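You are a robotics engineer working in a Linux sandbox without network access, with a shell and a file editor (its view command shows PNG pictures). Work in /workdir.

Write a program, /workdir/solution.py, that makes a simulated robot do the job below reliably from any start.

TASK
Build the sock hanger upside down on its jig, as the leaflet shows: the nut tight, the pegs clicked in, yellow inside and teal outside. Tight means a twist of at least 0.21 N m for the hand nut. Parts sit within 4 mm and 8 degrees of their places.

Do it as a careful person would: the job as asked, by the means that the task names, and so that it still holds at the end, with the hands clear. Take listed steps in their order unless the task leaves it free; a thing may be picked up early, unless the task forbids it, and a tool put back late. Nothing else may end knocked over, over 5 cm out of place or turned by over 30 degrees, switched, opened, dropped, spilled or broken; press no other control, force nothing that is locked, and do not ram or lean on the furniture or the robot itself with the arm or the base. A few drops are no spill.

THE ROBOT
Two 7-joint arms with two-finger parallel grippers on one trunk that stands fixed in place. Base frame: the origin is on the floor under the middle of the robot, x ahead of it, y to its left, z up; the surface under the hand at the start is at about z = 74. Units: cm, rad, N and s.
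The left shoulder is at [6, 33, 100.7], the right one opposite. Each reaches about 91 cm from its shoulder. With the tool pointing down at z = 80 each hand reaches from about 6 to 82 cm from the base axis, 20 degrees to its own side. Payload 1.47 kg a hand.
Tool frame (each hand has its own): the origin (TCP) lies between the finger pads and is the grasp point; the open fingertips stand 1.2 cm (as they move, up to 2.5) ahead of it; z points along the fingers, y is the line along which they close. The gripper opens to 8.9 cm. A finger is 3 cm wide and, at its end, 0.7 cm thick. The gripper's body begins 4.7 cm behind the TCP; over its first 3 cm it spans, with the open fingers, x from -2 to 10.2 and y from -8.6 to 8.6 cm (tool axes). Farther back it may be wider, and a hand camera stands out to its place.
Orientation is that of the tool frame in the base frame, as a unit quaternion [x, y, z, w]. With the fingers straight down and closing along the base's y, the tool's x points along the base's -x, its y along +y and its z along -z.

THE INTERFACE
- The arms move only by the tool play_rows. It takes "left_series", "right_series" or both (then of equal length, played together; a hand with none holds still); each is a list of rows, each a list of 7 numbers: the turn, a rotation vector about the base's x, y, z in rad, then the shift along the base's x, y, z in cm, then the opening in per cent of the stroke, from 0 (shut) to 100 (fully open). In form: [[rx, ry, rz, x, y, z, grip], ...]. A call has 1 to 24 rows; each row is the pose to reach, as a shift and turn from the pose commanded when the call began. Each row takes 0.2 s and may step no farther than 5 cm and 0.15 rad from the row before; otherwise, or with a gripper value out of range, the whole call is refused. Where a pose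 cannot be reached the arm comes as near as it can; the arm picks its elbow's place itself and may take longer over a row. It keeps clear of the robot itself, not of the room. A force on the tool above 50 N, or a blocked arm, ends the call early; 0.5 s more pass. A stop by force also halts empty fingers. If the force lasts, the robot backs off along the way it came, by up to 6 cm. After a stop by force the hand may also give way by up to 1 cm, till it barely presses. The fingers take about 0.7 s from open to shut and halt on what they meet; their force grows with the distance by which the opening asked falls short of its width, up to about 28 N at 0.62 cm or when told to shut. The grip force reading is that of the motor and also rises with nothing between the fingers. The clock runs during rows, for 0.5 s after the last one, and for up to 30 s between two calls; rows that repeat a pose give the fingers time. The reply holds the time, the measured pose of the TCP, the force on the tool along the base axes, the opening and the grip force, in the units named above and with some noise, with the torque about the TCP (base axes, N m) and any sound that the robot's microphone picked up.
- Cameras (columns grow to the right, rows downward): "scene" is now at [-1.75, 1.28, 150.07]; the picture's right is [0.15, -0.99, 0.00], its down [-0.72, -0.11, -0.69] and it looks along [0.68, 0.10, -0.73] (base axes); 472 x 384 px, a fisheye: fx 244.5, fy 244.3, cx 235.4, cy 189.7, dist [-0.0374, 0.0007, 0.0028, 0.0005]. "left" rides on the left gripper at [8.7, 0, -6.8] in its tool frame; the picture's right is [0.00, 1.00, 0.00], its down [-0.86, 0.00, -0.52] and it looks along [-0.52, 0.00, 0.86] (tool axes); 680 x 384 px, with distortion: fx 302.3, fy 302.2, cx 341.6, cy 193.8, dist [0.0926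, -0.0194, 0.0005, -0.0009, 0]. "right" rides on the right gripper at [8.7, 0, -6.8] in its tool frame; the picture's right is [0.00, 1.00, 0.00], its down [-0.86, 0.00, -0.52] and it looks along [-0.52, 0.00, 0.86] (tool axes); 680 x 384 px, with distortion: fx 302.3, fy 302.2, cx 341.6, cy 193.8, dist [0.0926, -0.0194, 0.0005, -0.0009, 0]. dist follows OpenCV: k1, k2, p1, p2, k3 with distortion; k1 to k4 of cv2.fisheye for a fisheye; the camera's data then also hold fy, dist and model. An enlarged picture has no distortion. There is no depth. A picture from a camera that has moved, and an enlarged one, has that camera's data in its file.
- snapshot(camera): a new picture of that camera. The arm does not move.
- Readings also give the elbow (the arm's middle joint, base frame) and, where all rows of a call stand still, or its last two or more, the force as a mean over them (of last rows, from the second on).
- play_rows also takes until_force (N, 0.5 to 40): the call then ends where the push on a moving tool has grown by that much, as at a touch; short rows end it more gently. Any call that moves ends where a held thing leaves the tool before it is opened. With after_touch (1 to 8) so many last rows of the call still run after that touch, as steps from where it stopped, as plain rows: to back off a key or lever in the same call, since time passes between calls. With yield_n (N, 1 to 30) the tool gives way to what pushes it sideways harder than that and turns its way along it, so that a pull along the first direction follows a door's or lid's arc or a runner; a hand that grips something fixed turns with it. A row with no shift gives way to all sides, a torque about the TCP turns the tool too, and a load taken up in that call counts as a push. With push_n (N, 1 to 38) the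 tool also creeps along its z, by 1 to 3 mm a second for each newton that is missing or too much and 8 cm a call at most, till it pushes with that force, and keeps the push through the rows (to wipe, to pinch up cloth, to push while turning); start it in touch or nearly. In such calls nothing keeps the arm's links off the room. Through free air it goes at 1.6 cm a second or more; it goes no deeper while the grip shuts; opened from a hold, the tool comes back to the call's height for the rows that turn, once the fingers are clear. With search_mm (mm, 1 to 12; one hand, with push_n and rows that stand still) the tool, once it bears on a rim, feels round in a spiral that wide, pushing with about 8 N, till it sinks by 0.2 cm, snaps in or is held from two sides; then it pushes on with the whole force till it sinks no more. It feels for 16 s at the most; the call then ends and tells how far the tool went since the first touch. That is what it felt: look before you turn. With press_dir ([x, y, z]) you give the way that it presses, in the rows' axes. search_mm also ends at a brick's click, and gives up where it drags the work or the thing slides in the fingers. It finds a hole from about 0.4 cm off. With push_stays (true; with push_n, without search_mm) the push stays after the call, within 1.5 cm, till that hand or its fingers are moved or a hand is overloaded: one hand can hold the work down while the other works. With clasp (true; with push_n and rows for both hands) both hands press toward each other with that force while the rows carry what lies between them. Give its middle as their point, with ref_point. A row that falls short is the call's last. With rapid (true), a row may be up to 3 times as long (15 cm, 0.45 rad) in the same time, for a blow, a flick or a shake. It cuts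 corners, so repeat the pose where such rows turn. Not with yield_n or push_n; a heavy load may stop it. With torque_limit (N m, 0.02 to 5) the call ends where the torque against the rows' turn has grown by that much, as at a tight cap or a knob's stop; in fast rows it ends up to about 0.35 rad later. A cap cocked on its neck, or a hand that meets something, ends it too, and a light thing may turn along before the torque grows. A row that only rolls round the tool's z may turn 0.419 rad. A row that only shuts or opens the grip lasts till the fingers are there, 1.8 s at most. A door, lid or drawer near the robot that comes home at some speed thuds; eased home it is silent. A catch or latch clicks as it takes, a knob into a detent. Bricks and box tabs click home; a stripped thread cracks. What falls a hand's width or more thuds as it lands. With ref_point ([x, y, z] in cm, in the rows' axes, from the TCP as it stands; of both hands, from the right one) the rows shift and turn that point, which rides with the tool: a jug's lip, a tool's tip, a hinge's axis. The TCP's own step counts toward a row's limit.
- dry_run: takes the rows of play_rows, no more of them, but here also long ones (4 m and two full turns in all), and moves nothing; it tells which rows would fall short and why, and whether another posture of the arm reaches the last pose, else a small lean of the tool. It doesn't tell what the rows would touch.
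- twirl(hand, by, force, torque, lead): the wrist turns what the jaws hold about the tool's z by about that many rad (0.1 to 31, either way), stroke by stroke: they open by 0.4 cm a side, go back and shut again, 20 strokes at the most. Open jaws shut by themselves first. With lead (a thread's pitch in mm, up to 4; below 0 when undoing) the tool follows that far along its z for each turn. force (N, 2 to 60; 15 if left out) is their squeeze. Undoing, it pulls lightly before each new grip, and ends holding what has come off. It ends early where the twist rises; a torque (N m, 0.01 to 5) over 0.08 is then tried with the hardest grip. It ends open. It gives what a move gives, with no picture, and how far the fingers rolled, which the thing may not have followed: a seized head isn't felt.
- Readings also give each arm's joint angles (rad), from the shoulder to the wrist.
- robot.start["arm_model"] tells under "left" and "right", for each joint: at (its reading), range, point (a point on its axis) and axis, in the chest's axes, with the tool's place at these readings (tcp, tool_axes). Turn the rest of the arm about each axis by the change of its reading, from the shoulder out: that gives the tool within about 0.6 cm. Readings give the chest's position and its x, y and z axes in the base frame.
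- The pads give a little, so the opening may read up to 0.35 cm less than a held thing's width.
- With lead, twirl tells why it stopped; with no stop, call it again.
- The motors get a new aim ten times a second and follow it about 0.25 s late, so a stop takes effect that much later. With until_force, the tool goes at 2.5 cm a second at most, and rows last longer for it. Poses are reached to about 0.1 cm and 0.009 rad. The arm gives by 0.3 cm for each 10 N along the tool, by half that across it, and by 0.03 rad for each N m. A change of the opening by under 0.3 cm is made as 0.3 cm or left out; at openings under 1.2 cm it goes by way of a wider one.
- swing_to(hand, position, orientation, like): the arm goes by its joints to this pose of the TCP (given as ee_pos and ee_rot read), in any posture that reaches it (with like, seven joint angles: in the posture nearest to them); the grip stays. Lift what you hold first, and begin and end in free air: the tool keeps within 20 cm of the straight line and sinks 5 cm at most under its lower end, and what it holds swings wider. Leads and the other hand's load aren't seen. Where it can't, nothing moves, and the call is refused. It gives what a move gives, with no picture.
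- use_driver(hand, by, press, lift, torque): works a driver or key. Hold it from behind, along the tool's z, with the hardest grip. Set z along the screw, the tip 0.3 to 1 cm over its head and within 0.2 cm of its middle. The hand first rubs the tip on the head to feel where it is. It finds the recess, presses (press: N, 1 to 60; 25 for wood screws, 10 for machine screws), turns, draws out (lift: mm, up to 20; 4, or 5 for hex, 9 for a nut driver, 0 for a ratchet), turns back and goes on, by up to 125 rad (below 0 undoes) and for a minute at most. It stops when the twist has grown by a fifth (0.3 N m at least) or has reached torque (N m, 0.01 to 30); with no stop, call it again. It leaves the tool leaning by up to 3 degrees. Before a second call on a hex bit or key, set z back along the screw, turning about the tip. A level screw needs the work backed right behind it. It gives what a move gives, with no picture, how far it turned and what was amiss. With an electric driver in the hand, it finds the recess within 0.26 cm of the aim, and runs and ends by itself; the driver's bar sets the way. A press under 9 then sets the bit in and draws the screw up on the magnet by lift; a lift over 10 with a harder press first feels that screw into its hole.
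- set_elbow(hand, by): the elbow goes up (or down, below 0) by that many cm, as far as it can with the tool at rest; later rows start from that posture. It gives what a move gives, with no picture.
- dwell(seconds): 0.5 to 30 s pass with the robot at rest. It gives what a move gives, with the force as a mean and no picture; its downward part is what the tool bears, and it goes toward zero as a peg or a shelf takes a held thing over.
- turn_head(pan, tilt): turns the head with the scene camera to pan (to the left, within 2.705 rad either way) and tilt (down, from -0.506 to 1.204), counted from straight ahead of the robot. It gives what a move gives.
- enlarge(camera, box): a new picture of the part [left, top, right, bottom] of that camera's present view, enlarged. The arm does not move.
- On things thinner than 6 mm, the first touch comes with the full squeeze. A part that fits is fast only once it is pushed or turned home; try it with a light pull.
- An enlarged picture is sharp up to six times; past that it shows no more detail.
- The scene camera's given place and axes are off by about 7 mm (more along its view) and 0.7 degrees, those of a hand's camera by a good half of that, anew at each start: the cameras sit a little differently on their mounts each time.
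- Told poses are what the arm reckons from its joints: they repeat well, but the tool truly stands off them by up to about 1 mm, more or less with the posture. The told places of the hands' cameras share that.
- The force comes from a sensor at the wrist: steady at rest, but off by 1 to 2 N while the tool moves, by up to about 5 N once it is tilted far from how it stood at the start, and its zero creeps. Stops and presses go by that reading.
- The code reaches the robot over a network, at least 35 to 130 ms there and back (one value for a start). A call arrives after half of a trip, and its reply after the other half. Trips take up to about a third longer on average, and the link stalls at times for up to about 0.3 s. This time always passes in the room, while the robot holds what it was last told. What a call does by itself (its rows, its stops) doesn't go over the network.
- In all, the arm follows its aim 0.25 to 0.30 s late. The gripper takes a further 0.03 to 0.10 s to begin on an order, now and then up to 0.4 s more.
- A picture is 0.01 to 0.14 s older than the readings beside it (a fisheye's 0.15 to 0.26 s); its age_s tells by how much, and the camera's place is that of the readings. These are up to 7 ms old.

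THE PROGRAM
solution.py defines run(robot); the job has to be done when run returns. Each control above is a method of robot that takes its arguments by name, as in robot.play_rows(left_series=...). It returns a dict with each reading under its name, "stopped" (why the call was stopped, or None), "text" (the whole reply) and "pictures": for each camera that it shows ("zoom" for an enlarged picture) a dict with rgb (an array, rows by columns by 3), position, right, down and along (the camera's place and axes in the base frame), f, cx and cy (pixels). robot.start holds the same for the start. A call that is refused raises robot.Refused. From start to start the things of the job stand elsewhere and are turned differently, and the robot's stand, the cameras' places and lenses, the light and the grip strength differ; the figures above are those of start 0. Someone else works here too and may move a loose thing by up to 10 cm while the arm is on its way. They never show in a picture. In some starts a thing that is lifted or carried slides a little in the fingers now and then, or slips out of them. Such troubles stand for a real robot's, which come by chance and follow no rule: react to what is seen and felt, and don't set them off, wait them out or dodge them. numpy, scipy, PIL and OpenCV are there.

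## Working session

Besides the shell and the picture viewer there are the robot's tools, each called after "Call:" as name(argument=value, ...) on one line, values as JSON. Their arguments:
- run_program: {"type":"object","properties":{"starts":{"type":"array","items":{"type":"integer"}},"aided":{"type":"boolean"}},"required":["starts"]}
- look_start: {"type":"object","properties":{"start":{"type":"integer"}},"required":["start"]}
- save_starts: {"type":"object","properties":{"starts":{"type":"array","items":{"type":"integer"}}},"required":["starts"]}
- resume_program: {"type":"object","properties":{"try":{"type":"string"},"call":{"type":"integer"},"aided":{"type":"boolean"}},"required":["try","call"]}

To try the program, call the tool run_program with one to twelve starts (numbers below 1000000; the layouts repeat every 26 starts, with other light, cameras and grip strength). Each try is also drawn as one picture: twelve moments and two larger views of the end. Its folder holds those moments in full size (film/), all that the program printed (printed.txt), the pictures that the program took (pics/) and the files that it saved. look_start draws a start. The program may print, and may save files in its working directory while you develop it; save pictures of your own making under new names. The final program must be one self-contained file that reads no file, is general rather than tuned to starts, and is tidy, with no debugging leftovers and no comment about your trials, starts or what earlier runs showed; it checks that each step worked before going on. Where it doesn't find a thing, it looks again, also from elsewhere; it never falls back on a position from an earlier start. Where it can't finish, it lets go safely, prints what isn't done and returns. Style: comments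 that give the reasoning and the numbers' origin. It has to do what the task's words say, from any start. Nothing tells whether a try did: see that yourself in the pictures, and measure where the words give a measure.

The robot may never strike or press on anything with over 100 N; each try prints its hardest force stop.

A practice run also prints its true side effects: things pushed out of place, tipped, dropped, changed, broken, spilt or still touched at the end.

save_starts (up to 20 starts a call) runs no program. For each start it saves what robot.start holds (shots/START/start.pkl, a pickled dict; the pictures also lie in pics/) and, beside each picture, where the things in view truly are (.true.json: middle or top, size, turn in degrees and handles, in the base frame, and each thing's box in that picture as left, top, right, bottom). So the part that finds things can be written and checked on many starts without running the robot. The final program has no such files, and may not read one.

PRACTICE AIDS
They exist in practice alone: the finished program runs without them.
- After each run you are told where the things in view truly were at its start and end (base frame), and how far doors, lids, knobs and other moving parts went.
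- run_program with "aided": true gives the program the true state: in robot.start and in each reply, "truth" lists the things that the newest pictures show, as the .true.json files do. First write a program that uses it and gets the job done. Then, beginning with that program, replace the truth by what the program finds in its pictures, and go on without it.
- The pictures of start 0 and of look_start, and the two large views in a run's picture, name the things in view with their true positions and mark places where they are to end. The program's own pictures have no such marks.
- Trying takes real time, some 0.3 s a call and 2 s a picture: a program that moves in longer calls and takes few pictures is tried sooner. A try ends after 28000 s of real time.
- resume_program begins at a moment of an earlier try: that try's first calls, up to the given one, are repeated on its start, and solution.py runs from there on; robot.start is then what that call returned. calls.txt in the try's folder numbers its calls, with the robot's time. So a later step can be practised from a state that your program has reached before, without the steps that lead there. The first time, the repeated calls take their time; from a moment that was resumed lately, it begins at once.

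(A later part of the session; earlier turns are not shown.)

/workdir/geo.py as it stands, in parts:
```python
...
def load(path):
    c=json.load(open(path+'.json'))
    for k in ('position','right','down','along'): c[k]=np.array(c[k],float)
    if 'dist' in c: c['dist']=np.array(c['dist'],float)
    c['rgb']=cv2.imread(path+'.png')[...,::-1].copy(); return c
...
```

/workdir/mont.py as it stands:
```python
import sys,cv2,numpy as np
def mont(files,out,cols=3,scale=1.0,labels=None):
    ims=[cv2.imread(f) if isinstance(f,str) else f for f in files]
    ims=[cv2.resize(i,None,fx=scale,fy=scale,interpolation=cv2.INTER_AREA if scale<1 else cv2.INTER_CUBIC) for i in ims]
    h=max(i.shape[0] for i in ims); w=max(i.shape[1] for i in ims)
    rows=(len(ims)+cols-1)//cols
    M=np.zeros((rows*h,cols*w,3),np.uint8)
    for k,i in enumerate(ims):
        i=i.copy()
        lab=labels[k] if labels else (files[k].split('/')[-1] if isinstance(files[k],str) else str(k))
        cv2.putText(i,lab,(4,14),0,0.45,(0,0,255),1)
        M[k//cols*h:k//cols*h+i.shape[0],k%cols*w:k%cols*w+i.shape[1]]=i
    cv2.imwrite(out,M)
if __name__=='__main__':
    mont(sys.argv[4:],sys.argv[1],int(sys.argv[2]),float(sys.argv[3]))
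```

```bash
cd /workdir && cat src/h_plan.py; cat rec.py dev.py
```

```text
# ---------------------------------------------------------------- how to take a part and where to put it
APPROACH = 4.5                                       # from here the camera has the whole part between the open fingers
HOVER = {BAR: 3.2, DISC: 5.0, NUT: 3.6, **dict.fromkeys(PEGS.values(), 3.2)}
LEANS = np.array([0, -0.15, 0.15, -0.3, 0.3, -0.45, 0.45, -0.6, 0.6, -0.75, 0.75, -0.9, 0.9])

Grasp = namedtuple('Grasp', 'tool held width opening cost')       # held is the part's pose in the tool frame
Target = namedtuple('Target', 'seat pose cost')                   # seat is None for a place to rest and take it anew
Plan = namedtuple('Plan', 'hand part grasp way_out target')


def grasps(part, dearest):
    """The ways to take a part with the fingers closing level, up to a cost, as a Grasp of arrays.

    A leaning tool holds with the lower corner of its fingertips. Beside the jig's rim or at the end of the arm's reach
    a part is held off the pads' middle (by side), or taken askew (by swing), so that the closing fingers turn it square.
    """
    kind, found = part.kind, []
    swings = [0] if kind in (DISC, NUT) else np.array([0, -0.15, 0.15, -0.3, 0.3, -0.45, 0.45, -0.6, 0.6, -0.9, 0.9])
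    ways = grid(LEANS, (0, np.pi), swings, (1.7, 1.0), [0] if kind is BAR else np.arange(-3, 4) * 0.42)
    costs = abs(ways) @ [1.5, 0, 4, 0, 1.5] + 2 * (ways[:, 2] != 0) + 1.2 * (1.7 - ways[:, 3])
    floor = carry(part.pose, kind.corners)[:, 2].min()
    for point, axis, width, bite, cost in kind.pinches:
        point, across = carry(part.pose, [point])[0], part.pose[:3, :3] @ axis
        if abs(across[2]) > 0.35:
            continue
        down = unit(across * across[2] - UP)
        frame = np.eye(4)
        frame[:3, :3] = np.column_stack([np.cross(across, down), across, down])
        # Where the pinched point lies on the 3 cm wide pad: off its middle, and in from its tip.
        off = np.clip(3 * np.sin(ways[:, 0]), -1.0, 1.0) + ways[:, 4]
        depth = (min(bite, point[2] - floor - 0.28) - 1.5 * abs(np.sin(ways[:, 0])) + off * np.sin(ways[:, 0])) / np.cos(ways[:, 0])
        fits = (abs(off) < 1.3) & (depth > 0.08) & (cost + costs < dearest)
        if not fits.any():
            continue
        lean, flip, swing, spare, _ = ways[fits].T
        square = frame @ turns(flip[:, None] * UP) @ turns(lean[:, None] * Y) @ shifts(
            np.column_stack([off[fits], 0 * lean, depth[fits] - tip_ahead(width)]))
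        found.append(Grasp(shift(*point) @ turns(swing[:, None] * UP) @ square, inverse(shift(*point) @ square) @ part.pose,
                           np.full(len(lean), width), width / np.cos(swing) + 2.4 * abs(np.tan(swing)) + spare, cost + costs[fits]))
    return Grasp(*map(np.concatenate, zip(*found))) if found else None


def seats(bench, kind, shoulder):
    """The free seats. Round parts go on at any spin, and pegs best with their levers along the bar, as in the leaflet.

    Those far from the shoulder are filled first, while there is still a choice among the parts.
    """
    targets = []
    for k, seat in enumerate(SEATS[kind]):
        for spin in ([0] if kind is BAR else np.arange(12) * np.pi / 6) if k not in bench.filled[kind] else ():
            pose = bench.hub @ seat @ turn(z=spin)
            far = max(0, np.linalg.norm((carry(pose, [kind.middle])[0] - shoulder)[:2]) - 64)
            targets.append(Target(k, pose, 5.0 * (kind in PEGS.values() and abs(np.sin(spin)) > 0.1) - 0.2 * far))
    return targets


def rests(bench, kind):
    """Places on the jig's plate between the bars, which both hands reach; a peg would not stand there."""
    if kind in PEGS.values():
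        return []
    targets = []
    for angle in heading(bench.hub) + (np.arange(6) + 0.5) * np.pi / 3:
        point = carry(bench.jig @ turn(z=angle), [(12.3 if kind is BAR else 11.3, 0, 0)])[0]
        if all(np.linalg.norm(part.middle - point) > 5 for part in bench.loose):
            targets += [Target(None, kind.resting(point, turn(z=angle + spin), JIG_TOP), 6.0)
                        for spin in ((0, np.pi) if kind is BAR else np.arange(6) * np.pi / 3)]
    return targets


def hold_cost(kind, held):
    """How ill each hold suits the part's seat."""
    tool = inverse(held)
    if kind is BAR:
        # Held far from its hole, a bar turns in the fingers when it meets the pin. The camera sees most from the hole's side.
        tips = carry(tool, [(0, 0, tip_ahead(BAR_WIDTH))])[..., 0, 0]
        return np.where(tips > 9, np.inf, 0.8 * (tool[..., 0, 0] > 0))
    if kind is NUT:
        # The wrist turns it about the tool's axis.
        return np.where((tool[..., 2, 2] > -np.cos(0.07)) | (np.linalg.norm(held[..., :2, 3], axis=-1) > 0.4), np.inf, 0)
    return np.zeros(held.shape[:-2])


def put_costs(hand, kind, tools, helds, targets):
    """What it costs to bring each hold from its tool pose to each target; infinite where the arm does not reach."""
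    ends = np.array([target.pose for target in targets]) @ inverse(helds)[:, None]
    slack = np.minimum(hand.slack(ends), hand.slack(shift(z=HOVER[kind] + 3) @ ends))
    costs = np.array([target.cost for target in targets]) + 0.3 * np.maximum(0, 4 - slack) + hand.effort(tools[:, None], ends)
    costs += np.where([target.seat is not None for target in targets], hold_cost(kind, helds)[:, None], 0)
    return np.where((slack > 0.5) & (ends[..., 2, 2] < -0.5), costs, np.inf)


def can_put(held, width, target, solids):
    """Whether the hand has room to come down on the target and to open there."""
    return room_for(shifts(np.array([0, 1.5, 3, 5, 8])[:, None] * UP) @ target.pose @ inverse(held), width + 1.2, solids).min() > 0


def way_out(hand, part, grasp, solids):
    """The poses by which hand and part get to where they can rise freely, as from under the jig's rim; None if there are none."""
    if room_for(grasp.tool @ shifts(np.linspace(-APPROACH, 0, 4)[:, None] * UP), grasp.opening, solids).min() < 0:
        return None
    load = carry(grasp.tool @ grasp.held, part.kind.skin)
    racked = part.kind in PEGS.values() and part.upright
    first = UP * (PEG_PLUG + 0.25 if racked else 0.3)
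    gap = clearance(load + first, solids).min()
    if gap < 0.1 and np.linalg.norm(turn_between(grasp.tool @ grasp.held, part.pose)) > 0.01:
        return None
    backs = [-far * grasp.tool[:3, 2] for far in (3, 6, 9)]
    for aside in [UP] + backs + [far * ray + rise * UP for far in (1.5, 3, 5, 8, 11) for rise in (1.5, 3.5) for ray in spokes(12)]:
        offsets = first + np.vstack([line(0 * UP, aside, 1.0), line(aside, aside + 8 * UP, 1.2)])
        path = shifts(offsets) @ grasp.tool
        if (clearance(load + offsets[:, None], solids).min() > min(gap - 0.02, 0.35) and hand.slack(path).min() > 0
                and room_for(path, grasp.width, solids).min() > 0):
            return [shift(*first) @ grasp.tool, shift(*first + aside) @ grasp.tool]
    return None


def nearest_shoulder(hands, parts):
    return min((hand.shoulder for hand in hands), key=lambda shoulder: sum(np.linalg.norm(part.middle - shoulder) for part in parts))


def plan_transfer(bench, hands, parts, targets, dearest, shunned=()):
    """The cheapest way to take one of the parts to one of the targets, or None.

    Reach is weighed for all ways at once; room takes longer and is checked in the order of cost.
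    Tool poses near the shunned ones have failed before.
    """
    ways = []
    for part in parts if targets else ():
        grasp = grasps(part, dearest)
        for hand in hands if grasp else ():
            slack = np.min([hand.slack(tool) for tool in (grasp.tool, grasp.tool @ shift(z=-APPROACH), shift(z=8) @ grasp.tool)], 0)
            cost = grasp.cost + 0.3 * np.maximum(0, 4 - slack) + hand.effort(hand.pose, grasp.tool) + 0.6 * hand.parked
            for pose in shunned:
                cost = cost + 2 * np.exp(-((grasp.tool - pose)[:, :3] ** 2 * [4, 4, 4, 0.1]).sum((1, 2)))
            reached = np.flatnonzero(slack > 0.5)
            costs = cost[reached, None] + put_costs(hand, part.kind, grasp.tool[reached], grasp.held[reached], targets)
            ways += [(row.min(), hand, part, Grasp(*(field[k] for field in grasp)), row) for k, row in zip(reached, costs)]
    best, solids = (np.inf, None), {part: bench.solids(but=part) for part in parts}
    for least, hand, part, grasp, row in sorted(ways, key=lambda way: way[0]):
        if least >= best[0]:
            break
        out = way_out(hand, part, grasp, solids[part])
        for index in np.argsort(row) if out else ():
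            if row[index] < best[0] and can_put(grasp.held, grasp.width, targets[index], solids[part]):
                best = row[index], Plan(hand, part, grasp, out, targets[index])
    return best[1]


def useful_rests(bench, hands, kind):
    """The resting places from which the part can go on to a seat with a plain grasp."""
    goals = seats(bench, kind, bench.jig[:3, 3])
    return [rest for rest in rests(bench, kind) if plan_transfer(bench, hands, [Part(kind, rest.pose)], goals, 1.5)]


def plan_next(bench, hands, kind, shunned):
    """Plain grasps come before awkward ones, and for each of those the direct way before the one by a resting place."""
    parts = bench.supply(kind)
    goals = seats(bench, kind, nearest_shoulder(hands, parts))
    stops = functools.lru_cache(maxsize=None)(lambda: useful_rests(bench, hands, kind))
    for dearest in (2.0, 4.0, 6.0, np.inf):
        plan = plan_transfer(bench, hands, parts, goals, dearest, shunned) or plan_transfer(bench, hands, parts, stops(), dearest, shunned)
        if plan:
            return plan
    return None


def plan_put(bench, hand, kind, held, targets):
    """The best target for what the hand holds as it does now, or None."""
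    costs = put_costs(hand, kind, hand.pose[None], held[None], targets)[0] if targets else []
    solids = bench.solids()
    return next((targets[k] for k in np.argsort(costs) if np.isfinite(costs[k]) and can_put(held, hand.width, targets[k], solids)), None)


def vantage(bench, hands, points, far):
    """A hand and a tool pose from which its camera sees most of the points past the jig and the leaflet, from this far."""
    tilt, bearing, roll = grid([0.1, 0.35, 0.6, 0.85], np.arange(12) * np.pi / 6, np.arange(12) * np.pi / 6).T
    # The fingers hide the lower third of the picture, so the camera aims 0.15 rad under the points.
    cameras = (shift(*points.mean(0)) @ turns(bearing[:, None] * UP) @ turns(tilt[:, None] * Y) @ turns(roll[:, None] * UP)
               @ shift(z=far) @ turn(x=np.pi - 0.15))
    sights = np.linspace(points + UP, cameras[:, None, :3, 3], 25)[1:]
    hidden = (clearance(sights, bench.furniture()).min(0) < 0.2).mean(1)
    ways = []
    for hand in hands:
        tools = cameras @ inverse(hand.mount)
        costs = 5 * hidden + tilt + (1 + tools[:, 2, 2]) * 3 + 2 * hand.effort(hand.pose, tools) + 0.3 * hand.parked
        ways += [(cost, hand, tool) for cost, tool, slack in zip(costs, tools, hand.slack(tools)) if slack > 2 and tool[2, 2] < -0.65]
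    solids = bench.solids()
    for _, hand, tool in sorted(ways, key=lambda way: way[0]):
        if room_for(tool[None], STROKE, solids)[0] > 2.5:
            return hand, tool
    return None, None


import pickle as _pk, traceback as _tb, time as _tm
class Rec:
    def __init__(s,robot): s._r=robot; s.start=robot.start; s.Refused=robot.Refused; s.log=[('start',{},robot.start)]; s.fill()
    def fill(s):
        s.start=dict(s.start); P=s.start['pictures']=dict(s.start.get('pictures') or {})
        for c in ('left','right','scene'):
            if c not in P: P[c]=s._r.snapshot(camera=c)['pictures'][c]
    def __getattr__(s,name):
        f=getattr(s._r,name)
        def g(**k):
            r=f(**k); s.log.append((name,k,r)); return r
        return g
_run=run
def run(robot):
    robot=Rec(robot)
    try: _run(robot)
    except Exception: print(_tb.format_exc())
    finally: _pk.dump(robot.log,open('log.pkl','wb'))
import pickle, numpy as np, cv2
from lib import *
from mont import mont
def pose_of(r,side):
    p=shift(*r[side+'_ee_pos']); p[:3,:3]=Rotation.from_quat(r[side+'_ee_rot']).as_matrix(); return p
def views_of(path,mounts=None):
    """list of (call index, side, kind, View)"""
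    L=pickle.load(open(path,'rb')); out=[]; last=L[0][2]
    for i,(n,k,r) in enumerate(L):
        if isinstance(r,dict) and 'left_ee_pos' in r: last=r
        if n in('snapshot','enlarge'):
            side=k['camera']; key=side if n=='snapshot' else 'zoom'
            if side=='scene': out.append((i,side,key,View(r['pictures'][key]))); continue
            out.append((i,side,key,View(r['pictures'][key],pose_of(last,side),(mounts or {}).get(side,CAMERA_MOUNT),last[side+'_grip_width'])))
    return L,out
def bgr(v): return np.ascontiguousarray(np.clip(v.rgb,0,255).astype(np.uint8)[...,::-1])
def dots(im,px,col=(0,0,255),s=1,r=1):
    for p in np.reshape(px,(-1,2)):
        if abs(p).max()<5000: cv2.circle(im,(int(round((p[0]+.5)*s*16-8)),int(round((p[1]+.5)*s*16-8))),int(r*16),col,-1,cv2.LINE_AA,4)
    return im
def show_edges(v,edges,pose,s=1,span=None):
    im=cv2.resize(bgr(v),None,fx=s,fy=s,interpolation=cv2.INTER_CUBIC)
    for e in edges:
        dots(im,v.project(carry(pose,e.points)),(0,0,255),s,0.8)
        if span: dots(im,e.find(v,pose,span)[1],(0,255,0),s,0.6)
    return im
np.set_printoptions(precision=3,suppress=True,linewidth=170)
```

```bash
cd /workdir && cat src/i_job.py
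```

```text
# ---------------------------------------------------------------- the job
TIGHT = 0.29                                         # N m; 0.21 is asked for, and the reading scatters by about 0.02
THREAD_PITCH = 0.2
# Where to look for parts, from the jig's middle: on both sides, behind it, before it, and farther out.
LOOKOUTS = [(3, 28), (3, -28), (20, 0), (-17, 0), (21, 27), (21, -27), (-10, 44), (-10, -44), (12, 48), (12, -48), (36, 34), (36, -34)]


class Job:
    def __init__(self, robot):
        self.robot = robot
        self.hands = [Hand(robot, 'right'), Hand(robot, 'left')]
        self.bench = None
        self.shunned = []                            # tool poses at which a grasp has failed

    def other(self, hand):
        return next(other for other in self.hands if other is not hand)

    # ---- getting about
    def park(self, hand):
        """Takes a hand out to its own side, above everything, clear of the other hand and of the head's view."""
        if not hand.parked:
            spin = np.clip(hand.coordinates(hand.pose)[5], 1.2, 5.0)
            hand.travel(hand.pose_at([33, hand.sign * 1.0, 105, 0, 0, spin]), self.bench.solids() if self.bench else [])
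            hand.parked = True

    def go(self, hand, pose):
        self.park(self.other(hand))
        hand.parked = False
        hand.travel(pose, self.bench.solids())

    def look_at(self, points, far=34):
        hand, pose = vantage(self.bench, self.hands, points, far)
        if hand is None:
            return None
        hand.opening = 3.0
        self.go(hand, pose)
        view = hand.look()
        self.bench.scan(view)
        return view

    def look_round(self, point):
        return self.look_at(np.r_[point[:2], TABLE] + np.vstack([radius * spokes(8) for radius in (3, 7, 11)]))

    def search(self, found, first=()):
        """Looks at one stretch of the table after another till found() holds."""
        lookouts = [self.bench.jig[:2, 3] + offset for offset in LOOKOUTS]
        for point in [*first, *lookouts, self.bench.jig[:2, 3]]:
            if found():
                break
            self.look_round(point)
        return bool(found())

    # ---- the first look
    def survey(self):
        for hand in self.hands:
            self.park(hand)
        self.bench = bench = Bench(*self.spot_jig())
        views = []
        for hand in self.hands:
            views += self.calibrate(hand)
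            views += [self.look_round(bench.jig[:2, 3] + [3, 28 * hand.sign])]
        leaflet, shares = fit([view.behind([carry(bench.jig, barrel(JIG_RADIUS + 0.5, -JIG_THICK, 0, 48))]) for view in views if view],
                              leaflet_edges, bench.leaflet, [1.0, 1.0, 0, 0, 0, 0.04], (2.0, 0.8, 0.3))
        print('leaflet', (inverse(bench.leaflet) @ leaflet)[:2, 3].round(2), leaflet[:2, 3].round(1), round(np.degrees(heading(leaflet)), 1), shares.round(2))  # DEBUG
        if shares.max() > 0.5:
            bench.leaflet = leaflet
        if not self.search(lambda: bench.rack is not None):
            raise Trouble('the rack of pegs is nowhere to be seen')

    def spot_jig(self):
        """The hub and the leaflet as the head's camera sees them, with the head turned elsewhere if need be."""
        for aim in (None, (0.0, 0.8), (0.45, 0.8), (-0.45, 0.8), (0.0, 1.05), (0.0, 0.6)):
            if aim:
                self.robot.turn_head(pan=aim[0], tilt=aim[1])
            view = View(self.robot.snapshot(camera='scene')['pictures']['scene'])
            centre = spot_hub(view)
            leaflet = None if centre is None else spot_leaflet(view, centre)
            if leaflet is not None:
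                return centre, leaflet
        raise Trouble('the jig and the leaflet are nowhere to be seen')

    def calibrate(self, hand):
        """Looks at the hub from three sides, which tells how the camera sits on this hand and where the hub's pins are."""
        bench, views = self.bench, []
        reach, bearing, z = hand.coordinates(bench.jig)[:3]
        spins = np.array([1.05, 3.1, 5.2]) - 0.4 * hand.sign
        hand.opening = STROKE
        for spin in spins if hand.coordinates(hand.pose)[5] < spins[1] else spins[::-1]:
            poses = [hand.pose_at([reach, bearing, z, lean * np.sin(bearing), -lean * np.cos(bearing), spin]) @ shift(z=-back)
                     for lean in (0, 0.15, 0.3, 0.45, 0.6) for back in (11, 15)]
            free = [pose for pose in poses if hand.slack(pose) > 1 and room_for(pose[None], STROKE, bench.solids())[0] > 3]
            if free:
                self.go(hand, free[0])
                views.append(hand.look())
        if len(views) < 2:
            raise Trouble(f'the {hand.side} hand cannot get a view of the hub')
        hand.mount, centre = calibrate(views, bench.jig[:3, 3])
        bench.leaflet = shift(*centre - bench.jig[:3, 3]) @ bench.leaflet        # the head's camera errs alike for both
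        bench.jig = shift(*centre)
        bench.hub = bench.jig @ turn(z=hub_heading(views, centre))
        print('calibrated', hand.side, centre.round(2), round(np.degrees(heading(bench.hub)), 1), (inverse(CAMERA_MOUNT) @ hand.mount)[:3, 3].round(2), len(views))  # DEBUG
        return views

    # ---- taking a part
    def pick(self, kind):
        """Takes a part of this kind; gives the hand, how it holds the part, and where that is to go."""
        bench, looked, last = self.bench, None, []
        for _ in range(10):
            if not self.search(lambda: bench.supply(kind), last):
                raise Trouble(f'no {kind.name} is to be seen')
            plan = plan_next(bench, self.hands, kind, self.shunned)
            if plan is None:
                raise Trouble(f'no {kind.name} can be reached')
            hand, part, grasp = plan[:3]
            ready = grasp.tool @ shift(z=-APPROACH)
            if hand is looked and near(hand.pose, ready, 1.6, 0.2) and not hand.parked:
                break
            # The part may have been moved since it was seen, so the last look is from just above it.
            hand.opening = grasp.opening
            self.go(hand, ready)
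            bench.scan(hand.look())
            looked, last = hand, [part.middle]
        else:
            raise Trouble(f'the {kind.name} does not stay where it was seen')
        print('pick', kind.name, hand.side, part.middle.round(2), round(np.degrees(heading(part.pose)), 1), 'lean %.2f open %.1f cost %.1f' % (np.arccos(-grasp.tool[2, 2].clip(-1, 1)), grasp.opening, grasp.cost), 'seat', plan.target.seat, 't', hand.reply['t'])  # DEBUG
        self.shunned.append(grasp.tool)
        if abs(hand.opening - grasp.opening) > 0.05 or not near(hand.pose, ready, 0.25, 0.03):
            hand.opening = grasp.opening
            hand.move(ready, step=1.0)
        if hand.feel(grasp.tool, 6):
            hand.move(ready)
            bench.take(part) if part in bench.loose else None
            raise Trouble(f'the fingers met something on their way to the {kind.name}')
        hand.grip(0)
        if not hand.holds(grasp.width):
            print('width', hand.width)  # DEBUG
            hand.grip(grasp.opening)
            hand.move(ready)
            bench.take(part) if part in bench.loose else None
            raise Trouble(f'the fingers did not close on the {kind.name}')
        self.shunned.pop()
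        bench.take(part)
        hand.take_up(kind, grasp.held, grasp.width)
        for pose in plan.way_out:
            if hand.move(pose, step=0.6, until_force=8):
                raise Trouble(f'the {kind.name} is caught')
        return hand, plan.target

    # ---- putting it on
    def put(self, hand, target):
        """Brings what the hand holds over its place, aims by the camera, and sets it there."""
        bench, kind = self.bench, hand.kind
        for attempt in range(8):
            if not near(hand.pose, shift(z=HOVER[kind]) @ target.pose @ inverse(hand.held), 2.5, 0.25):
                self.go(hand, shift(z=HOVER[kind] + 3) @ target.pose @ inverse(hand.held))
            hand.move(shift(z=HOVER[kind]) @ target.pose @ inverse(hand.held), step=1.5, rest=1)
            if not hand.holds(hand.span):
                raise Trouble(f'the {kind.name} slipped out of the fingers')
            view, hub = hand.look(), bench.hub
            self.measure_hold(hand, view)
            view = view.behind(kind.at(view.tool @ hand.held))
            if target.seat is not None:
                bench.follow_hub(view)
                target = target._replace(pose=bench.hub @ inverse(hub) @ target.pose)
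            if plan_put(bench, hand, kind, hand.held, [target]) is None:
                target = plan_put(bench, hand, kind, hand.held, seats(bench, kind, hand.shoulder) + useful_rests(bench, self.hands, kind))
                if target is None:
                    raise Trouble(f'the {kind.name} has turned in the fingers')
                continue
            place = self.aim_at_socket(view, kind, target) if kind in PEGS.values() else target.pose
            goal = place @ inverse(hand.held)
            print(' aim', (shift(z=HOVER[kind]) @ goal - hand.pose)[:3, 3].round(2), turn_between(hand.pose, goal).round(3), 'hub', bench.hub[:2, 3].round(2), round(np.degrees(heading(bench.hub)), 1))  # DEBUG
            if not near(hand.pose, shift(z=HOVER[kind]) @ goal, 1.0, 0.1):
                continue
            if self.set_down(hand, goal, target, attempt):
                return target
            hand.move(shift(z=HOVER[kind]) @ goal, step=0.6)
        raise Trouble(f'the {kind.name} does not go on')

    def measure_hold(self, hand, view):
        """How the part lies in the fingers: the pads fix it sideways, but it may slide and turn between them."""
        kind, pads = hand.kind, view.tool @ shift(z=tip_ahead(hand.width) - 0.6)
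        spread = [0.3, 0.03, 0.1, 0.015, 0.05, 0.015]
        pose, shares = fit([view], kind.edges, view.tool @ hand.held, spread, (0.6, 0.25, 0.1), pads)
        change = inverse(pads) @ pose @ inverse(view.tool @ hand.held) @ pads
        print(' hold', change[:3, 3].round(2), turn_between(np.eye(4), change).round(3), shares.round(2), looks_like(view, kind, pose), hand.width)  # DEBUG
        if shares[0] > 0.4:
            hand.take_up(kind, inverse(view.tool) @ pose, hand.span)

    def aim_at_socket(self, view, kind, target):
        """The peg's place by the socket's own ring and its bar's edges; a bar has a degree of play between the ribs."""
        bar, ring = self.bench.hub @ BAR_SEATS[target.seat], RINGS[kind.tint]
        view = view.behind(self.bench.hanger_pieces(DISC, NUT, *PEGS.values()))

        def edges(view, pose):
            outline = BAR.outline(view, pose)
            return [ring, outline.only(abs(outline.points[:, 0] - SOCKET[kind.tint]) < 3)]

        pose, shares = fit([view], edges, bar, [0.2, 0.3, 0, 0, 0, 0.01], (0.4, 0.2, 0.1), bar @ shift(SOCKET[kind.tint]))
        print(' socket', (inverse(target.pose) @ pose @ inverse(bar) @ target.pose)[:3, 3].round(2), shares.round(2))  # DEBUG
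        return pose @ inverse(bar) @ target.pose if shares.max() > 0.4 else target.pose

    def set_down(self, hand, goal, target, attempt):
        """Lowers the held part till the tool is at the goal; tells whether it got there."""
        kind, seated = hand.kind, target.seat is not None
        # How far over its place the part can first touch: a bar the pin's top, the disc and the nut the stud's, a peg the bar.
        free = {BAR: PIN_HEIGHT, DISC: STUD_HEIGHT - BAR_HEIGHT, NUT: STUD_HEIGHT - BAR_HEIGHT - DISC_HEIGHT}.get(kind, PEG_PLUG) * seated
        hand.move(shift(z=free + 0.5) @ goal, step=1.0)
        hand.feel(shift(z=-0.15) @ goal, 3, step=0.25)

        def above():
            return hand.pose[2, 3] - goal[2, 3]

        print(' down %.2f' % above(), hand.force, hand.reply.get('heard'))  # DEBUG
        if seated and kind in PEGS.values():
            heard = hand.reply.get('heard')
            for force in (24, 38):
                if not heard and (force < 30 or above() < PEG_PLUG - 0.2):
                    hand.play([hand.pose] * 2, push_n=force, search_mm=3, press_dir=[0, 0, -1])
                    heard = hand.reply.get('heard')
                    print(' search %.2f' % above(), heard, hand.force, hand.reply.get(f'the {hand.side} tool went since the first touch'), (hand.reply['stopped'] or '')[28:90])  # DEBUG
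            return heard == 'snap'
        if seated and kind is NUT:
            return above() < free - 0.2              # it sinks 0.4 cm over the stud's tip before the thread takes it
        if seated and above() > 0.25:
            hand.play([hand.pose] * 2, push_n=6, search_mm=4, press_dir=[0, 0, -1])
            print(' search %.2f' % above(), hand.reply.get(f'the {hand.side} tool went since the first touch'), (hand.reply['stopped'] or '')[28:90])  # DEBUG
        return above() < 0.25 and hand.holds(hand.span)

    def release(self, hand):
        hand.grip(hand.span + 1.2)
        hand.take_up(None)
        hand.move(shift(z=6) @ hand.pose, step=1.5, rest=1)

    def transfer(self, kind):
        """Takes one part to its seat, or to a resting place, and checks that it is there."""
        bench = self.bench
        hand, target = self.pick(kind)
        target = self.put(hand, target)
        if kind is NUT and target.seat is not None:
            self.screw_on(hand)
        self.release(hand)
        view = hand.look()
        if target.seat is None:
            bench.loose.append(Part(kind, target.pose))
            bench.scan(view)
            return
        bench.filled[kind].add(target.seat)
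        bench.follow_hub(view)
        pose = bench.hub @ SEATS[kind][target.seat]
        print(' after', looks_like(view, kind, pose), bench.hub[:2, 3].round(2), round(np.degrees(heading(bench.hub)), 1))  # DEBUG

    # ---- the nut
    def steady(self, hand):
        """The hub would spin with the nut, so this hand holds the end of a bar, leaning out of the turning hand's way."""
        bench, centre = self.bench, self.bench.jig[:3, 3]
        turning = [Drum(centre, 12, JIG_TOP + 10.3, JIG_TOP + 45), Drum(centre, 7.5, JIG_TOP + 3.3, JIG_TOP + 10.3)]
        ways = []
        for bar in bench.fitted(BAR):
            grasp = grasps(bar, 2.6)
            slack = np.minimum(hand.slack(grasp.tool), hand.slack(grasp.tool @ shift(z=-APPROACH)))
            side = unit(bar.middle - centre) @ unit(hand.shoulder - self.other(hand).shoulder)
            ways += [(grasp.cost[k] - 2 * side, bar, grasp.tool[k]) for k in np.flatnonzero((slack > 2) & (abs(grasp.opening - 2.9) < 0.01))]
        for _, bar, tool in sorted(ways, key=lambda way: way[0]):
            path = tool @ shifts(np.linspace(-APPROACH, 0, 3)[:, None] * UP)
            if room_for(path, 2.9, bench.solids(but=bar)).min() > 0 and room_for(path, 2.9, turning).min() > 0.5:
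                hand.opening, hand.parked = 2.9, False
                hand.travel(path[0], bench.solids() + turning)
                blocked = hand.feel(tool, 5)
                if not blocked:
                    hand.grip(0)
                if blocked or not hand.holds(BAR_WIDTH):
                    hand.grip(2.9)
                    hand.move(path[0])
                    raise Trouble('the hanger could not be held')
                return path[0], turning
        raise Trouble('no bar can be held')

    def screw_on(self, hand):
        """Runs the nut down stroke by stroke, following the thread, and tightens it by the wrist's torque reading."""
        other = self.other(hand)
        back, turning = self.steady(other)
        axis = shift(*(hand.pose @ hand.held)[:2, 3], hand.pose[2, 3])
        first, last, turned = 5.3, 1.0, 0.0          # the spins between which the last joint turns freely

        def roll(to, step, lead, **options):
            """Turns the tool to a spin, going down by lead for each turn; gives how far it turned."""
            start = hand.posture(hand.pose)[1]
            level = axis @ turn(z=heading(hand.pose @ FINGERS_DOWN)) @ FINGERS_DOWN
            angles = np.linspace(0, start - to, int(np.ceil(abs(start - to) / step)) + 1)[1:]
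            hand.play([shift(z=-lead * angle / (2 * np.pi)) @ level @ turn(z=angle) for angle in angles] + [], **options)
            angle = start - hand.posture(hand.pose)[1]
            axis[2, 3] -= lead * angle / (2 * np.pi)
            return angle

        def regrip():
            hand.grip(2 * NUT_RADIUS + 1.0)
            roll(first, 0.39, 0)
            hand.grip(0)

        for _ in range(18):
            # The nut needs about 41 rad. A stop takes effect 0.3 s late, so the last turns are slow.
            turned += roll(last, 0.39 if turned < 27 else 0.13, THREAD_PITCH, torque_limit=0.08)
            print(' stroke %.1f z %.2f' % (turned, hand.pose[2, 3]), hand.force, hand.reply[hand.side + '_ft_torque'], hand.width, round(hand.joints[6], 2), (hand.reply['stopped'] or '')[28:70])  # DEBUG
            if hand.reply['stopped']:
                break
            regrip()
        twist = 0.0
        for _ in range(30):
            if hand.posture(hand.pose)[1] < last - 0.1:
                regrip()
            hand.play([hand.pose @ turn(z=0.05)] * 3)
            twist = hand.reply[hand.side + '_ft_torque'][2]
            print(' twist', twist, round(hand.posture(hand.pose)[1], 3), hand.reply.get('heard'))  # DEBUG
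            if twist >= TIGHT:
                break
        hand.grip(2 * NUT_RADIUS + 1.2)
        other.grip(2.9)
        other.move(back)
        other.travel(other.pose_at([33, other.sign * 1.0, 105, 0, 0, 3]), self.bench.solids() + turning)
        other.parked = True

    # ---- the whole
    def build(self):
        self.survey()
        troubles = 0
        for kind in SEATS:
            while self.bench.lacking(kind):
                try:
                    self.transfer(kind)
                except Trouble as trouble:
                    print('Trouble:', trouble)
                    troubles += 1
                    if troubles > 3 or any(hand.kind and hand.holds(hand.span) for hand in self.hands):
                        raise
                    for hand in self.hands:
                        hand.take_up(None)
        for hand in self.hands:
            self.park(hand)


def run(robot):
    Job(robot).build()
```

```bash
cd /workdir && cat runs/016_start0/printed.txt | cut -c1-250; echo ------; cat runs/016_start1/printed.txt | cut -c1-250 | head -80; ls runs/016_start0 runs/016_start0/film
```

```text
calibrated right [50.92 -0.94 81.68] 30.5 [-0.07  0.27  0.5 ] 3
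calibrated left [50.93 -0.9  81.68] 30.5 [ 0.15  0.08 -0.44] 3
leaflet [-0.61 -0.53] [75.7  1.3] -17.8 [0.97 0.69 1.  ]
pick bar left [63.07 35.88 74.7 ] 102.9 lean 0.00 open 2.9 cost 0.0 seat 1 t 77.4
 hold [ 0.18 -0.   -0.15] [-0.    -0.028 -0.008] [0.81 1.   0.81] True 1.21
 aim [ 0.06  0.27 -0.2 ] [-0.031 -0.    -0.005] hub [51.04 -0.87] 30.5
 down 0.33 [ 0.1 -0.5  0.5] None
 search 0.12 [-0.2, 0.14, -0.14] : it sank and bears again, or is held from two sides; the comm
 after True [51.   -0.84] 30.8
pick bar left [70.96 32.64 74.7 ] 86.2 lean 0.00 open 2.9 cost 0.0 seat 0 t 108.7
 hold [ 0.08  0.   -0.16] [-0.    -0.055 -0.008] [0.84 1.   1.  ] True 1.21
Trouble: the bar has turned in the fingers
Traceback (most recent call last):
  File "solution.py", line 1596, in run
    try: _run(robot)
         ~~~~^^^^^^^
  File "solution.py", line 1578, in run
    Job(robot).build()
    ~~~~~~~~~~~~~~~~^^
  File "solution.py", line 1565, in build
    self.transfer(kind)
    ~~~~~~~~~~~~~^^^^^^
  File "solution.py", line 1474, in transfer
    target = self.put(hand, target)
  File "solution.py", line 1403, in put
    raise Trouble(f'the {kind.name} has turned in the fingers')
<run_path>.Trouble: the bar has turned in the fingers

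------
calibrated right [45.9  -1.06 81.68] 30.5 [0.14 0.4  0.21] 3
calibrated left [45.92 -1.05 81.68] 29.5 [ 0.11 -0.34 -0.02] 3
leaflet [-0.99  0.14] [74.4 -6.9] -4.7 [0.76 0.79 0.94]
pick bar left [68.08 25.7  74.7 ] 114.8 lean 0.00 open 2.9 cost 0.0 seat 1 t 55.7
 hold [-0.03  0.   -0.02] [-0.    -0.005  0.004] [0.78 1.   0.81] True 1.2
 aim [ 0.05 -0.   -0.04] [-0.003  0.001  0.004] hub [45.93 -1.03] 29.5
 down 0.03 [-0.9 -0.3  1.8] None
 after True [45.94 -1.06] 29.5
pick bar left [48.43 18.86 74.7 ] 115.5 lean 0.00 open 2.9 cost 0.2 seat 2 t 75.1
 hold [-0.12 -0.01 -0.05] [0.    0.006 0.004] [1.   1.   0.79 1.  ] True 1.2
 aim [ 0.18 -0.17 -0.05] [0.008 0.006 0.001] hub [45.96 -1.07] 29.6
 down 0.07 [-0.3 -0.2  0.4] None
 after True [45.97 -1.09] 29.7
pick bar left [38.6  37.15 74.7 ] 38.4 lean 0.00 open 2.9 cost 0.0 seat 0 t 96.7
 hold [-0.04 -0.   -0.02] [0.001 0.    0.003] [0.87 1.   1.  ] True 1.2
 aim [ 0.   -0.   -0.06] [0.001 0.    0.003] hub [45.99 -1.04] 29.6
 down 0.04 [-0.5 -0.3  1. ] None
 after True [45.94 -1.08] 29.3
pick bar left [47.75 34.05 74.7 ] 100.6 lean 0.00 open 2.9 cost 0.0 seat 3 t 116.9
 hold [-0.02 -0.01  0.01] [-0.001  0.008  0.006] [1.   1.   0.87] True 1.2
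 aim [0.08 0.02 0.05] [-0.003  0.007  0.006] hub [45.94 -1.12] 29.5
 down 0.05 [-0.5 -0.5  0.3] None
 after True [45.91 -1.1 ] 29.4
pick bar right [ 65.9  -16.59  74.7 ] -86.4 lean 0.00 open 2.9 cost 0.0 seat 4 t 151.4
 hold [-0.    0.01 -0.02] [ 0.002 -0.008  0.005] [0.87 1.   0.67 0.93] True 1.2
 aim [ 0.03  0.09 -0.03] [ 0.006 -0.001  0.005] hub [45.95 -1.06] 29.7
 down 0.04 [0.3 0.1 0.6] None
 after True [45.96 -0.99] 29.9
Trouble: out of reach
Trouble: out of reach
Trouble: out of reach
Trouble: out of reach
Traceback (most recent call last):
  File "solution.py", line 1596, in run
    try: _run(robot)
         ~~~~^^^^^^^
  File "solution.py", line 1578, in run
    Job(robot).build()
    ~~~~~~~~~~~~~~~~^^
  File "solution.py", line 1565, in build
    self.transfer(kind)
    ~~~~~~~~~~~~~^^^^^^
  File "solution.py", line 1473, in transfer
    hand, target = self.pick(kind)
                   ~~~~~~~~~^^^^^^
  File "solution.py", line 1344, in pick
    if not self.search(lambda: bench.supply(kind), last):
           ~~~~~~~~~~~^^^^^^^^^^^^^^^^^^^^^^^^^^^^^^^^^^
  File "solution.py", line 1285, in search
    self.look_round(point)
    ~~~~~~~~~~~~~~~^^^^^^^
  File "solution.py", line 1277, in look_round
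    return self.look_at(np.r_[point[:2], TABLE] + np.vstack([radius * spokes(8) for radius in (3, 7, 11)]))
           ~~~~~~~~~~~~^^^^^^^^^^^^^^^^^^^^^^^^^^^^^^^^^^^^^^^^^^^^^^^^^^^^^^^^^^^^^^^^^^^^^^^^^^^^^^^^^^^^
  File "solution.py", line 1271, in look_at
    self.go(hand, pose)
    ~~~~~~~^^^^^^^^^^^^
  File "solution.py", line 1264, in go
    hand.travel(pose, self.bench.solids())
    ~~~~~~~~~~~^^^^^^^^^^^^^^^^^^^^^^^^^^^
  File "solution.py", line 544, in travel
    raise Trouble(stopped or 'out of reach')
<run_path>.Trouble: out of reach

runs/016_start0:
calls.txt
film
film.png
log.pkl
pics
printed.txt
solution.py

runs/016_start0/film:
00_0s.png
01_9s.png
02_15s.png
03_29s.png
04_45s.png
05_52s.png
06_68s.png
07_75s.png
08_88s.png
09_106s.png
10_112s.png
11_120s.png
```

```bash
cd /workdir && cat > sum.py <<'E'
import sys,pickle,numpy as np
from dev import *
L=pickle.load(open(sys.argv[1]+'/log.pkl','rb'))
a,b=(int(sys.argv[2]),int(sys.argv[3])) if len(sys.argv)>3 else (0,len(L))
for i,(n,k,r) in list(enumerate(L))[a:b]:
    if 'left_ee_pos' not in r: print(i,n,k); continue
    s='left' if 'left_series' in k or k.get('hand')=='left' else 'right'
    o={x:y for x,y in k.items() if 'series' not in x}
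    rows=k.get(s+'_series',[])
    print(i,n,s[0],len(rows),o,'t',r['t'],np.array(r[s+'_ee_pos']),'w',r[s+'_grip_width'],'F',np.array(r[s+'_contact_force']),'j',np.array(r[s+'_joint angles']).round(2),(r['stopped'] or '')[:150],r.get('heard') or '')
E
python3 sum.py runs/016_start1 | tail -30 | cut -c1-330
```

```text
76 play_rows l 2 {} t 130.9 [39.77 -4.66 86.26] w 1.2 F [-0.4 -0.3 -0.1] j [ 0.79  0.25  0.05  2.05 -0.01  0.85  1.37]  
77 play_rows l 8 {'until_force': 3} t 133.4 [39.69 -4.63 84.55] w 1.2 F [-0.5 -0.5  0.3] j [ 0.78  0.27  0.06  2.07 -0.01  0.8   1.36] stopped in row 8 (left hand): the force on the tool changed by as much as was asked; the commanded pose now lies on the row's line, as far along as th 
78 play_rows l 2 {} t 134.7 [39.69 -4.63 84.55] w 2.44 F [-0.3 -0.3 -0.2] j [ 0.78  0.27  0.06  2.07 -0.01  0.8   1.36]  
79 play_rows l 5 {} t 136.3 [39.67 -4.56 90.53] w 2.44 F [-0.2 -0.2 -0.1] j [ 0.78  0.18  0.06  2.   -0.    0.96  1.36]  
80 snapshot {'camera': 'left'}
81 play_rows l 20 {} t 141.0 [ 33.62  55.86 102.62] w 2.44 F [-0.2 -0.3 -0.3] j [-0.04 -0.49 -0.54  2.26 -0.25  1.31  1.6 ]  
82 play_rows l 5 {} t 142.8 [ 23.79  60.77 105.03] w 2.44 F [-0.3 -0.3  0.1] j [-0.22 -0.64 -0.58  2.26 -0.34  1.44  1.7 ]  
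83 play_rows r 20 {} t 147.4 [ 54.21 -45.78  91.44] w 2.99 F [ 0.2  0.  -0.1] j [ 2.09 -0.22 -2.3   2.01 -0.2   1.    0.12]  
84 play_rows r 16 {} t 151.4 [ 65.7  -14.82  81.36] w 2.99 F [ 0.4  0.3 -0.2] j [ 2.8  -0.93 -2.22  1.47 -0.78  1.14 -0.92]  
85 snapshot {'camera': 'right'}
86 play_rows r 10 {'until_force': 6} t 154.3 [ 65.78 -14.9   76.79] w 2.99 F [0.3 0.1 0. ] j [ 2.81 -1.   -2.26  1.48 -0.84  1.06 -0.88]  
87 play_rows r 2 {} t 155.5 [ 65.77 -14.9   76.79] w 1.2 F [0.1 0.1 0.1] j [ 2.81 -1.   -2.26  1.48 -0.84  1.06 -0.88]  
88 play_rows r 1 {'until_force': 8} t 156.4 [ 65.74 -14.91  77.08] w 1.2 F [ 0.2  0.3 -0.3] j [ 2.81 -1.   -2.26  1.48 -0.84  1.06 -0.89]  
89 play_rows r 2 {'until_force': 8} t 157.4 [ 65.83 -14.94  78.09] w 1.2 F [ 0.2  0.1 -0.3] j [ 2.8  -0.98 -2.24  1.48 -0.83  1.08 -0.89]  
90 play_rows r 10 {} t 160.1 [45.84 -8.24 90.69] w 1.2 F [ 0.4  0.2 -0.3] j [ 2.38 -0.38 -1.73  2.11 -0.44  1.02 -0.68]  
91 play_rows r 3 {} t 161.3 [45.86 -8.36 87.71] w 1.2 F [ 0.3  0.3 -0.1] j [ 2.44 -0.41 -1.81  2.16 -0.5   0.94 -0.64]  
92 snapshot {'camera': 'right'}
93 play_rows r 2 {} t 162.5 [45.85 -8.26 86.17] w 1.2 F [ 0.4 -0.4  0. ] j [ 2.48 -0.44 -1.86  2.18 -0.54  0.9  -0.61]  
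94 play_rows r 8 {'until_force': 3} t 164.9 [45.95 -8.23 84.52] w 1.2 F [0.3 0.1 0.6] j [ 2.52 -0.47 -1.91  2.18 -0.59  0.87 -0.6 ] stopped in row 8 (right hand): the force on the tool changed by as much as was asked; the commanded pose now lies on the row's line, as far along as t 
95 play_rows r 2 {} t 166.1 [45.95 -8.23 84.52] w 2.44 F [0.3 0.3 0.1] j [ 2.52 -0.47 -1.91  2.18 -0.59  0.87 -0.6 ]  
96 play_rows r 5 {} t 167.8 [45.89 -8.23 90.52] w 2.44 F [0.3 0.1 0. ] j [ 2.35 -0.39 -1.7   2.13 -0.46  1.   -0.68]  
97 snapshot {'camera': 'right'}
98 play_rows r 10 {} t 170.1 [49.69 13.95 96.48] w 3.04 F [ 0.   0.1 -0.3] j [ 3.06 -1.12 -1.62  1.36 -0.96  1.4  -0.7 ]  
99 play_rows r 6 {} t 170.9 [49.78 13.98 96.5 ] w 3.04 F [-0.1  0.2 -0.3] j [ 3.06 -1.11 -1.62  1.35 -0.96  1.4  -0.7 ]  
100 play_rows r 4 {} t 171.8 [49.77 13.98 96.62] w 3.04 F [ 0.   0.2 -0.2] j [ 3.06 -1.11 -1.62  1.35 -0.96  1.4  -0.7 ]  
101 play_rows r 6 {} t 172.7 [49.78 14.07 96.61] w 3.04 F [-0.2  0.1 -0.4] j [ 3.06 -1.12 -1.62  1.36 -0.96  1.39 -0.7 ]  
102 play_rows r 4 {} t 173.6 [49.85 14.07 96.6 ] w 3.04 F [-0.1  0.1 -0.3] j [ 3.06 -1.12 -1.62  1.35 -0.96  1.39 -0.7 ]  
103 play_rows r 6 {} t 174.4 [49.87 14.18 96.69] w 3.04 F [ 0.   0.  -0.3] j [ 3.06 -1.12 -1.62  1.35 -0.96  1.4  -0.7 ]  
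104 play_rows r 4 {} t 175.3 [49.9  14.26 96.69] w 3.04 F [ 0.  -0.1 -0.2] j [ 3.06 -1.12 -1.61  1.35 -0.96  1.39 -0.7 ]  
105 play_rows r 6 {} t 176.1 [49.9  14.26 96.67] w 3.04 F [ 0.   0.  -0.2] j [ 3.06 -1.12 -1.62  1.35 -0.96  1.39 -0.7 ]  
```

```bash
cd /workdir && python3 - <<'E'
import pickle
from dev import *
L=pickle.load(open('runs/016_start1/log.pkl','rb'))
print(L[98][2]['text'][:1500]); print(L[98][1]['right_series'][-1])
am=L[0][2]['arm_model']
for s in am:
    if isinstance(am[s],dict):
        for k,v in am[s].items(): print(s,k,v)
    else: print(s,am[s])
E
```

```text
t: 170.1
left_ee_pos: [23.84, 60.76, 105.04]
left_ee_rot: [0.384, 0.923, 0.0, -0.001]
left_contact_force: [-0.4, -0.2, 0.0]
left_ft_torque: [0.02, -0.07, 0.0]
left_grip_width: 2.44
left_grasp_force: 0.1
left_joint angles: [-0.216, -0.639, -0.579, 2.262, -0.337, 1.445, 1.698]
left_elbow: [-8.2, 32.8, 126.91]
right_ee_pos: [49.69, 13.95, 96.48]
right_ee_rot: [0.549, 0.825, 0.085, -0.104]
right_contact_force: [0.0, 0.1, -0.3]
right_ft_torque: [0.0, 0.01, 0.0]
right_grip_width: 3.04
right_grasp_force: 0.2
right_joint angles: [3.06, -1.115, -1.616, 1.356, -0.965, 1.4, -0.7]
right_elbow: [32.8, -29.89, 113.41]
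right hand out of reach, approached as far as the arm can: row 7 (row 7: joint 1 at its end (1 is at the shoulder); short by 1.3 cm and 0.017 rad)
right joints allow a turn about the tool's z of: [3.665, -2.269]
chest position: [0.0, -0.01, 100.7]
chest axes: [[1.0, 0.0, 0.0], [0.0, 1.0, 0.0], [0.0, 0.0, 1.0]]
head pan, tilt: [-0.105, 0.867]
[0.3555774387458897, 0.009240064133981726, 0.5326358786627465, 2.914319091305572, 30.8250219230533, 8.062695182877945, 33.70786516853932]
left at [0.62221, -0.21066, 0.03386, 1.80223, 0.00716, 1.5495, -2.48657]
left range [[-3.05433, 3.05433], [-2.02458, 2.05949], [-3.05433, 3.05433], [-0.05236, 3.15905], [-3.05433, 3.05433], [-1.65806, 3.10669], [-3.05433, 3.05433]]
left point [[6.0, 33.0, 0.0], [6.0, 33.0, 0.0], [1.02, 36.57, 28.65], [5.09, 33.44, 29.75], [32.33, 12.43, 36.79], [32.33, 12.43, 36.79], [38.36, 7.8, 27.09]]
left axis [[0.0, 0.0, -1.0], [0.5829, 0.8126, 0.0], [0.1699, -0.1219, -0.9779], [0.6094, 0.7928, 0.0071], [-0.7928, 0.6092, 0.0208], [0.6093, 0.7929, 0.0], [-0.0004, 0.0003, 1.0]]
left slides [False, False, False, False, False, False, False]
left tcp [38.37, 7.79, 12.11]
left tool_axes [[-1.0, 0.0002, -0.0004], [0.0002, 1.0, -0.0003], [0.0004, -0.0003, -1.0]]
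right at [1.30359, -0.77318, -0.68295, 2.06839, -0.46094, 1.70554, -2.43229]
right range [[-3.05433, 3.05433], [-2.02458, 2.05949], [-3.05433, 3.05433], [-0.05236, 3.15905], [-3.05433, 3.05433], [-1.65806, 3.10669], [-3.05433, 3.05433]]
right point [[6.0, -33.0, 0.0], [6.0, -33.0, 0.0], [0.6, -52.74, 20.97], [4.56, -50.8, 23.81], [31.85, -31.91, 35.3], [31.85, -31.91, 35.3], [37.61, -26.96, 25.6]]
right axis [[0.0, 0.0, 1.0], [-0.9645, 0.264, 0.0], [-0.1844, -0.6736, 0.7157], [-0.6289, 0.6405, 0.4408], [0.7517, 0.6456, 0.1344], [-0.6515, 0.7586, 0.0], [0.0001, 0.0001, -1.0]]
right slides [False, False, False, False, False, False, False]
right tcp [37.62, -26.96, 10.62]
right tool_axes [[-1.0, -0.0002, -0.0001], [-0.0002, 1.0, 0.0001], [0.0001, 0.0001, -1.0]]
```

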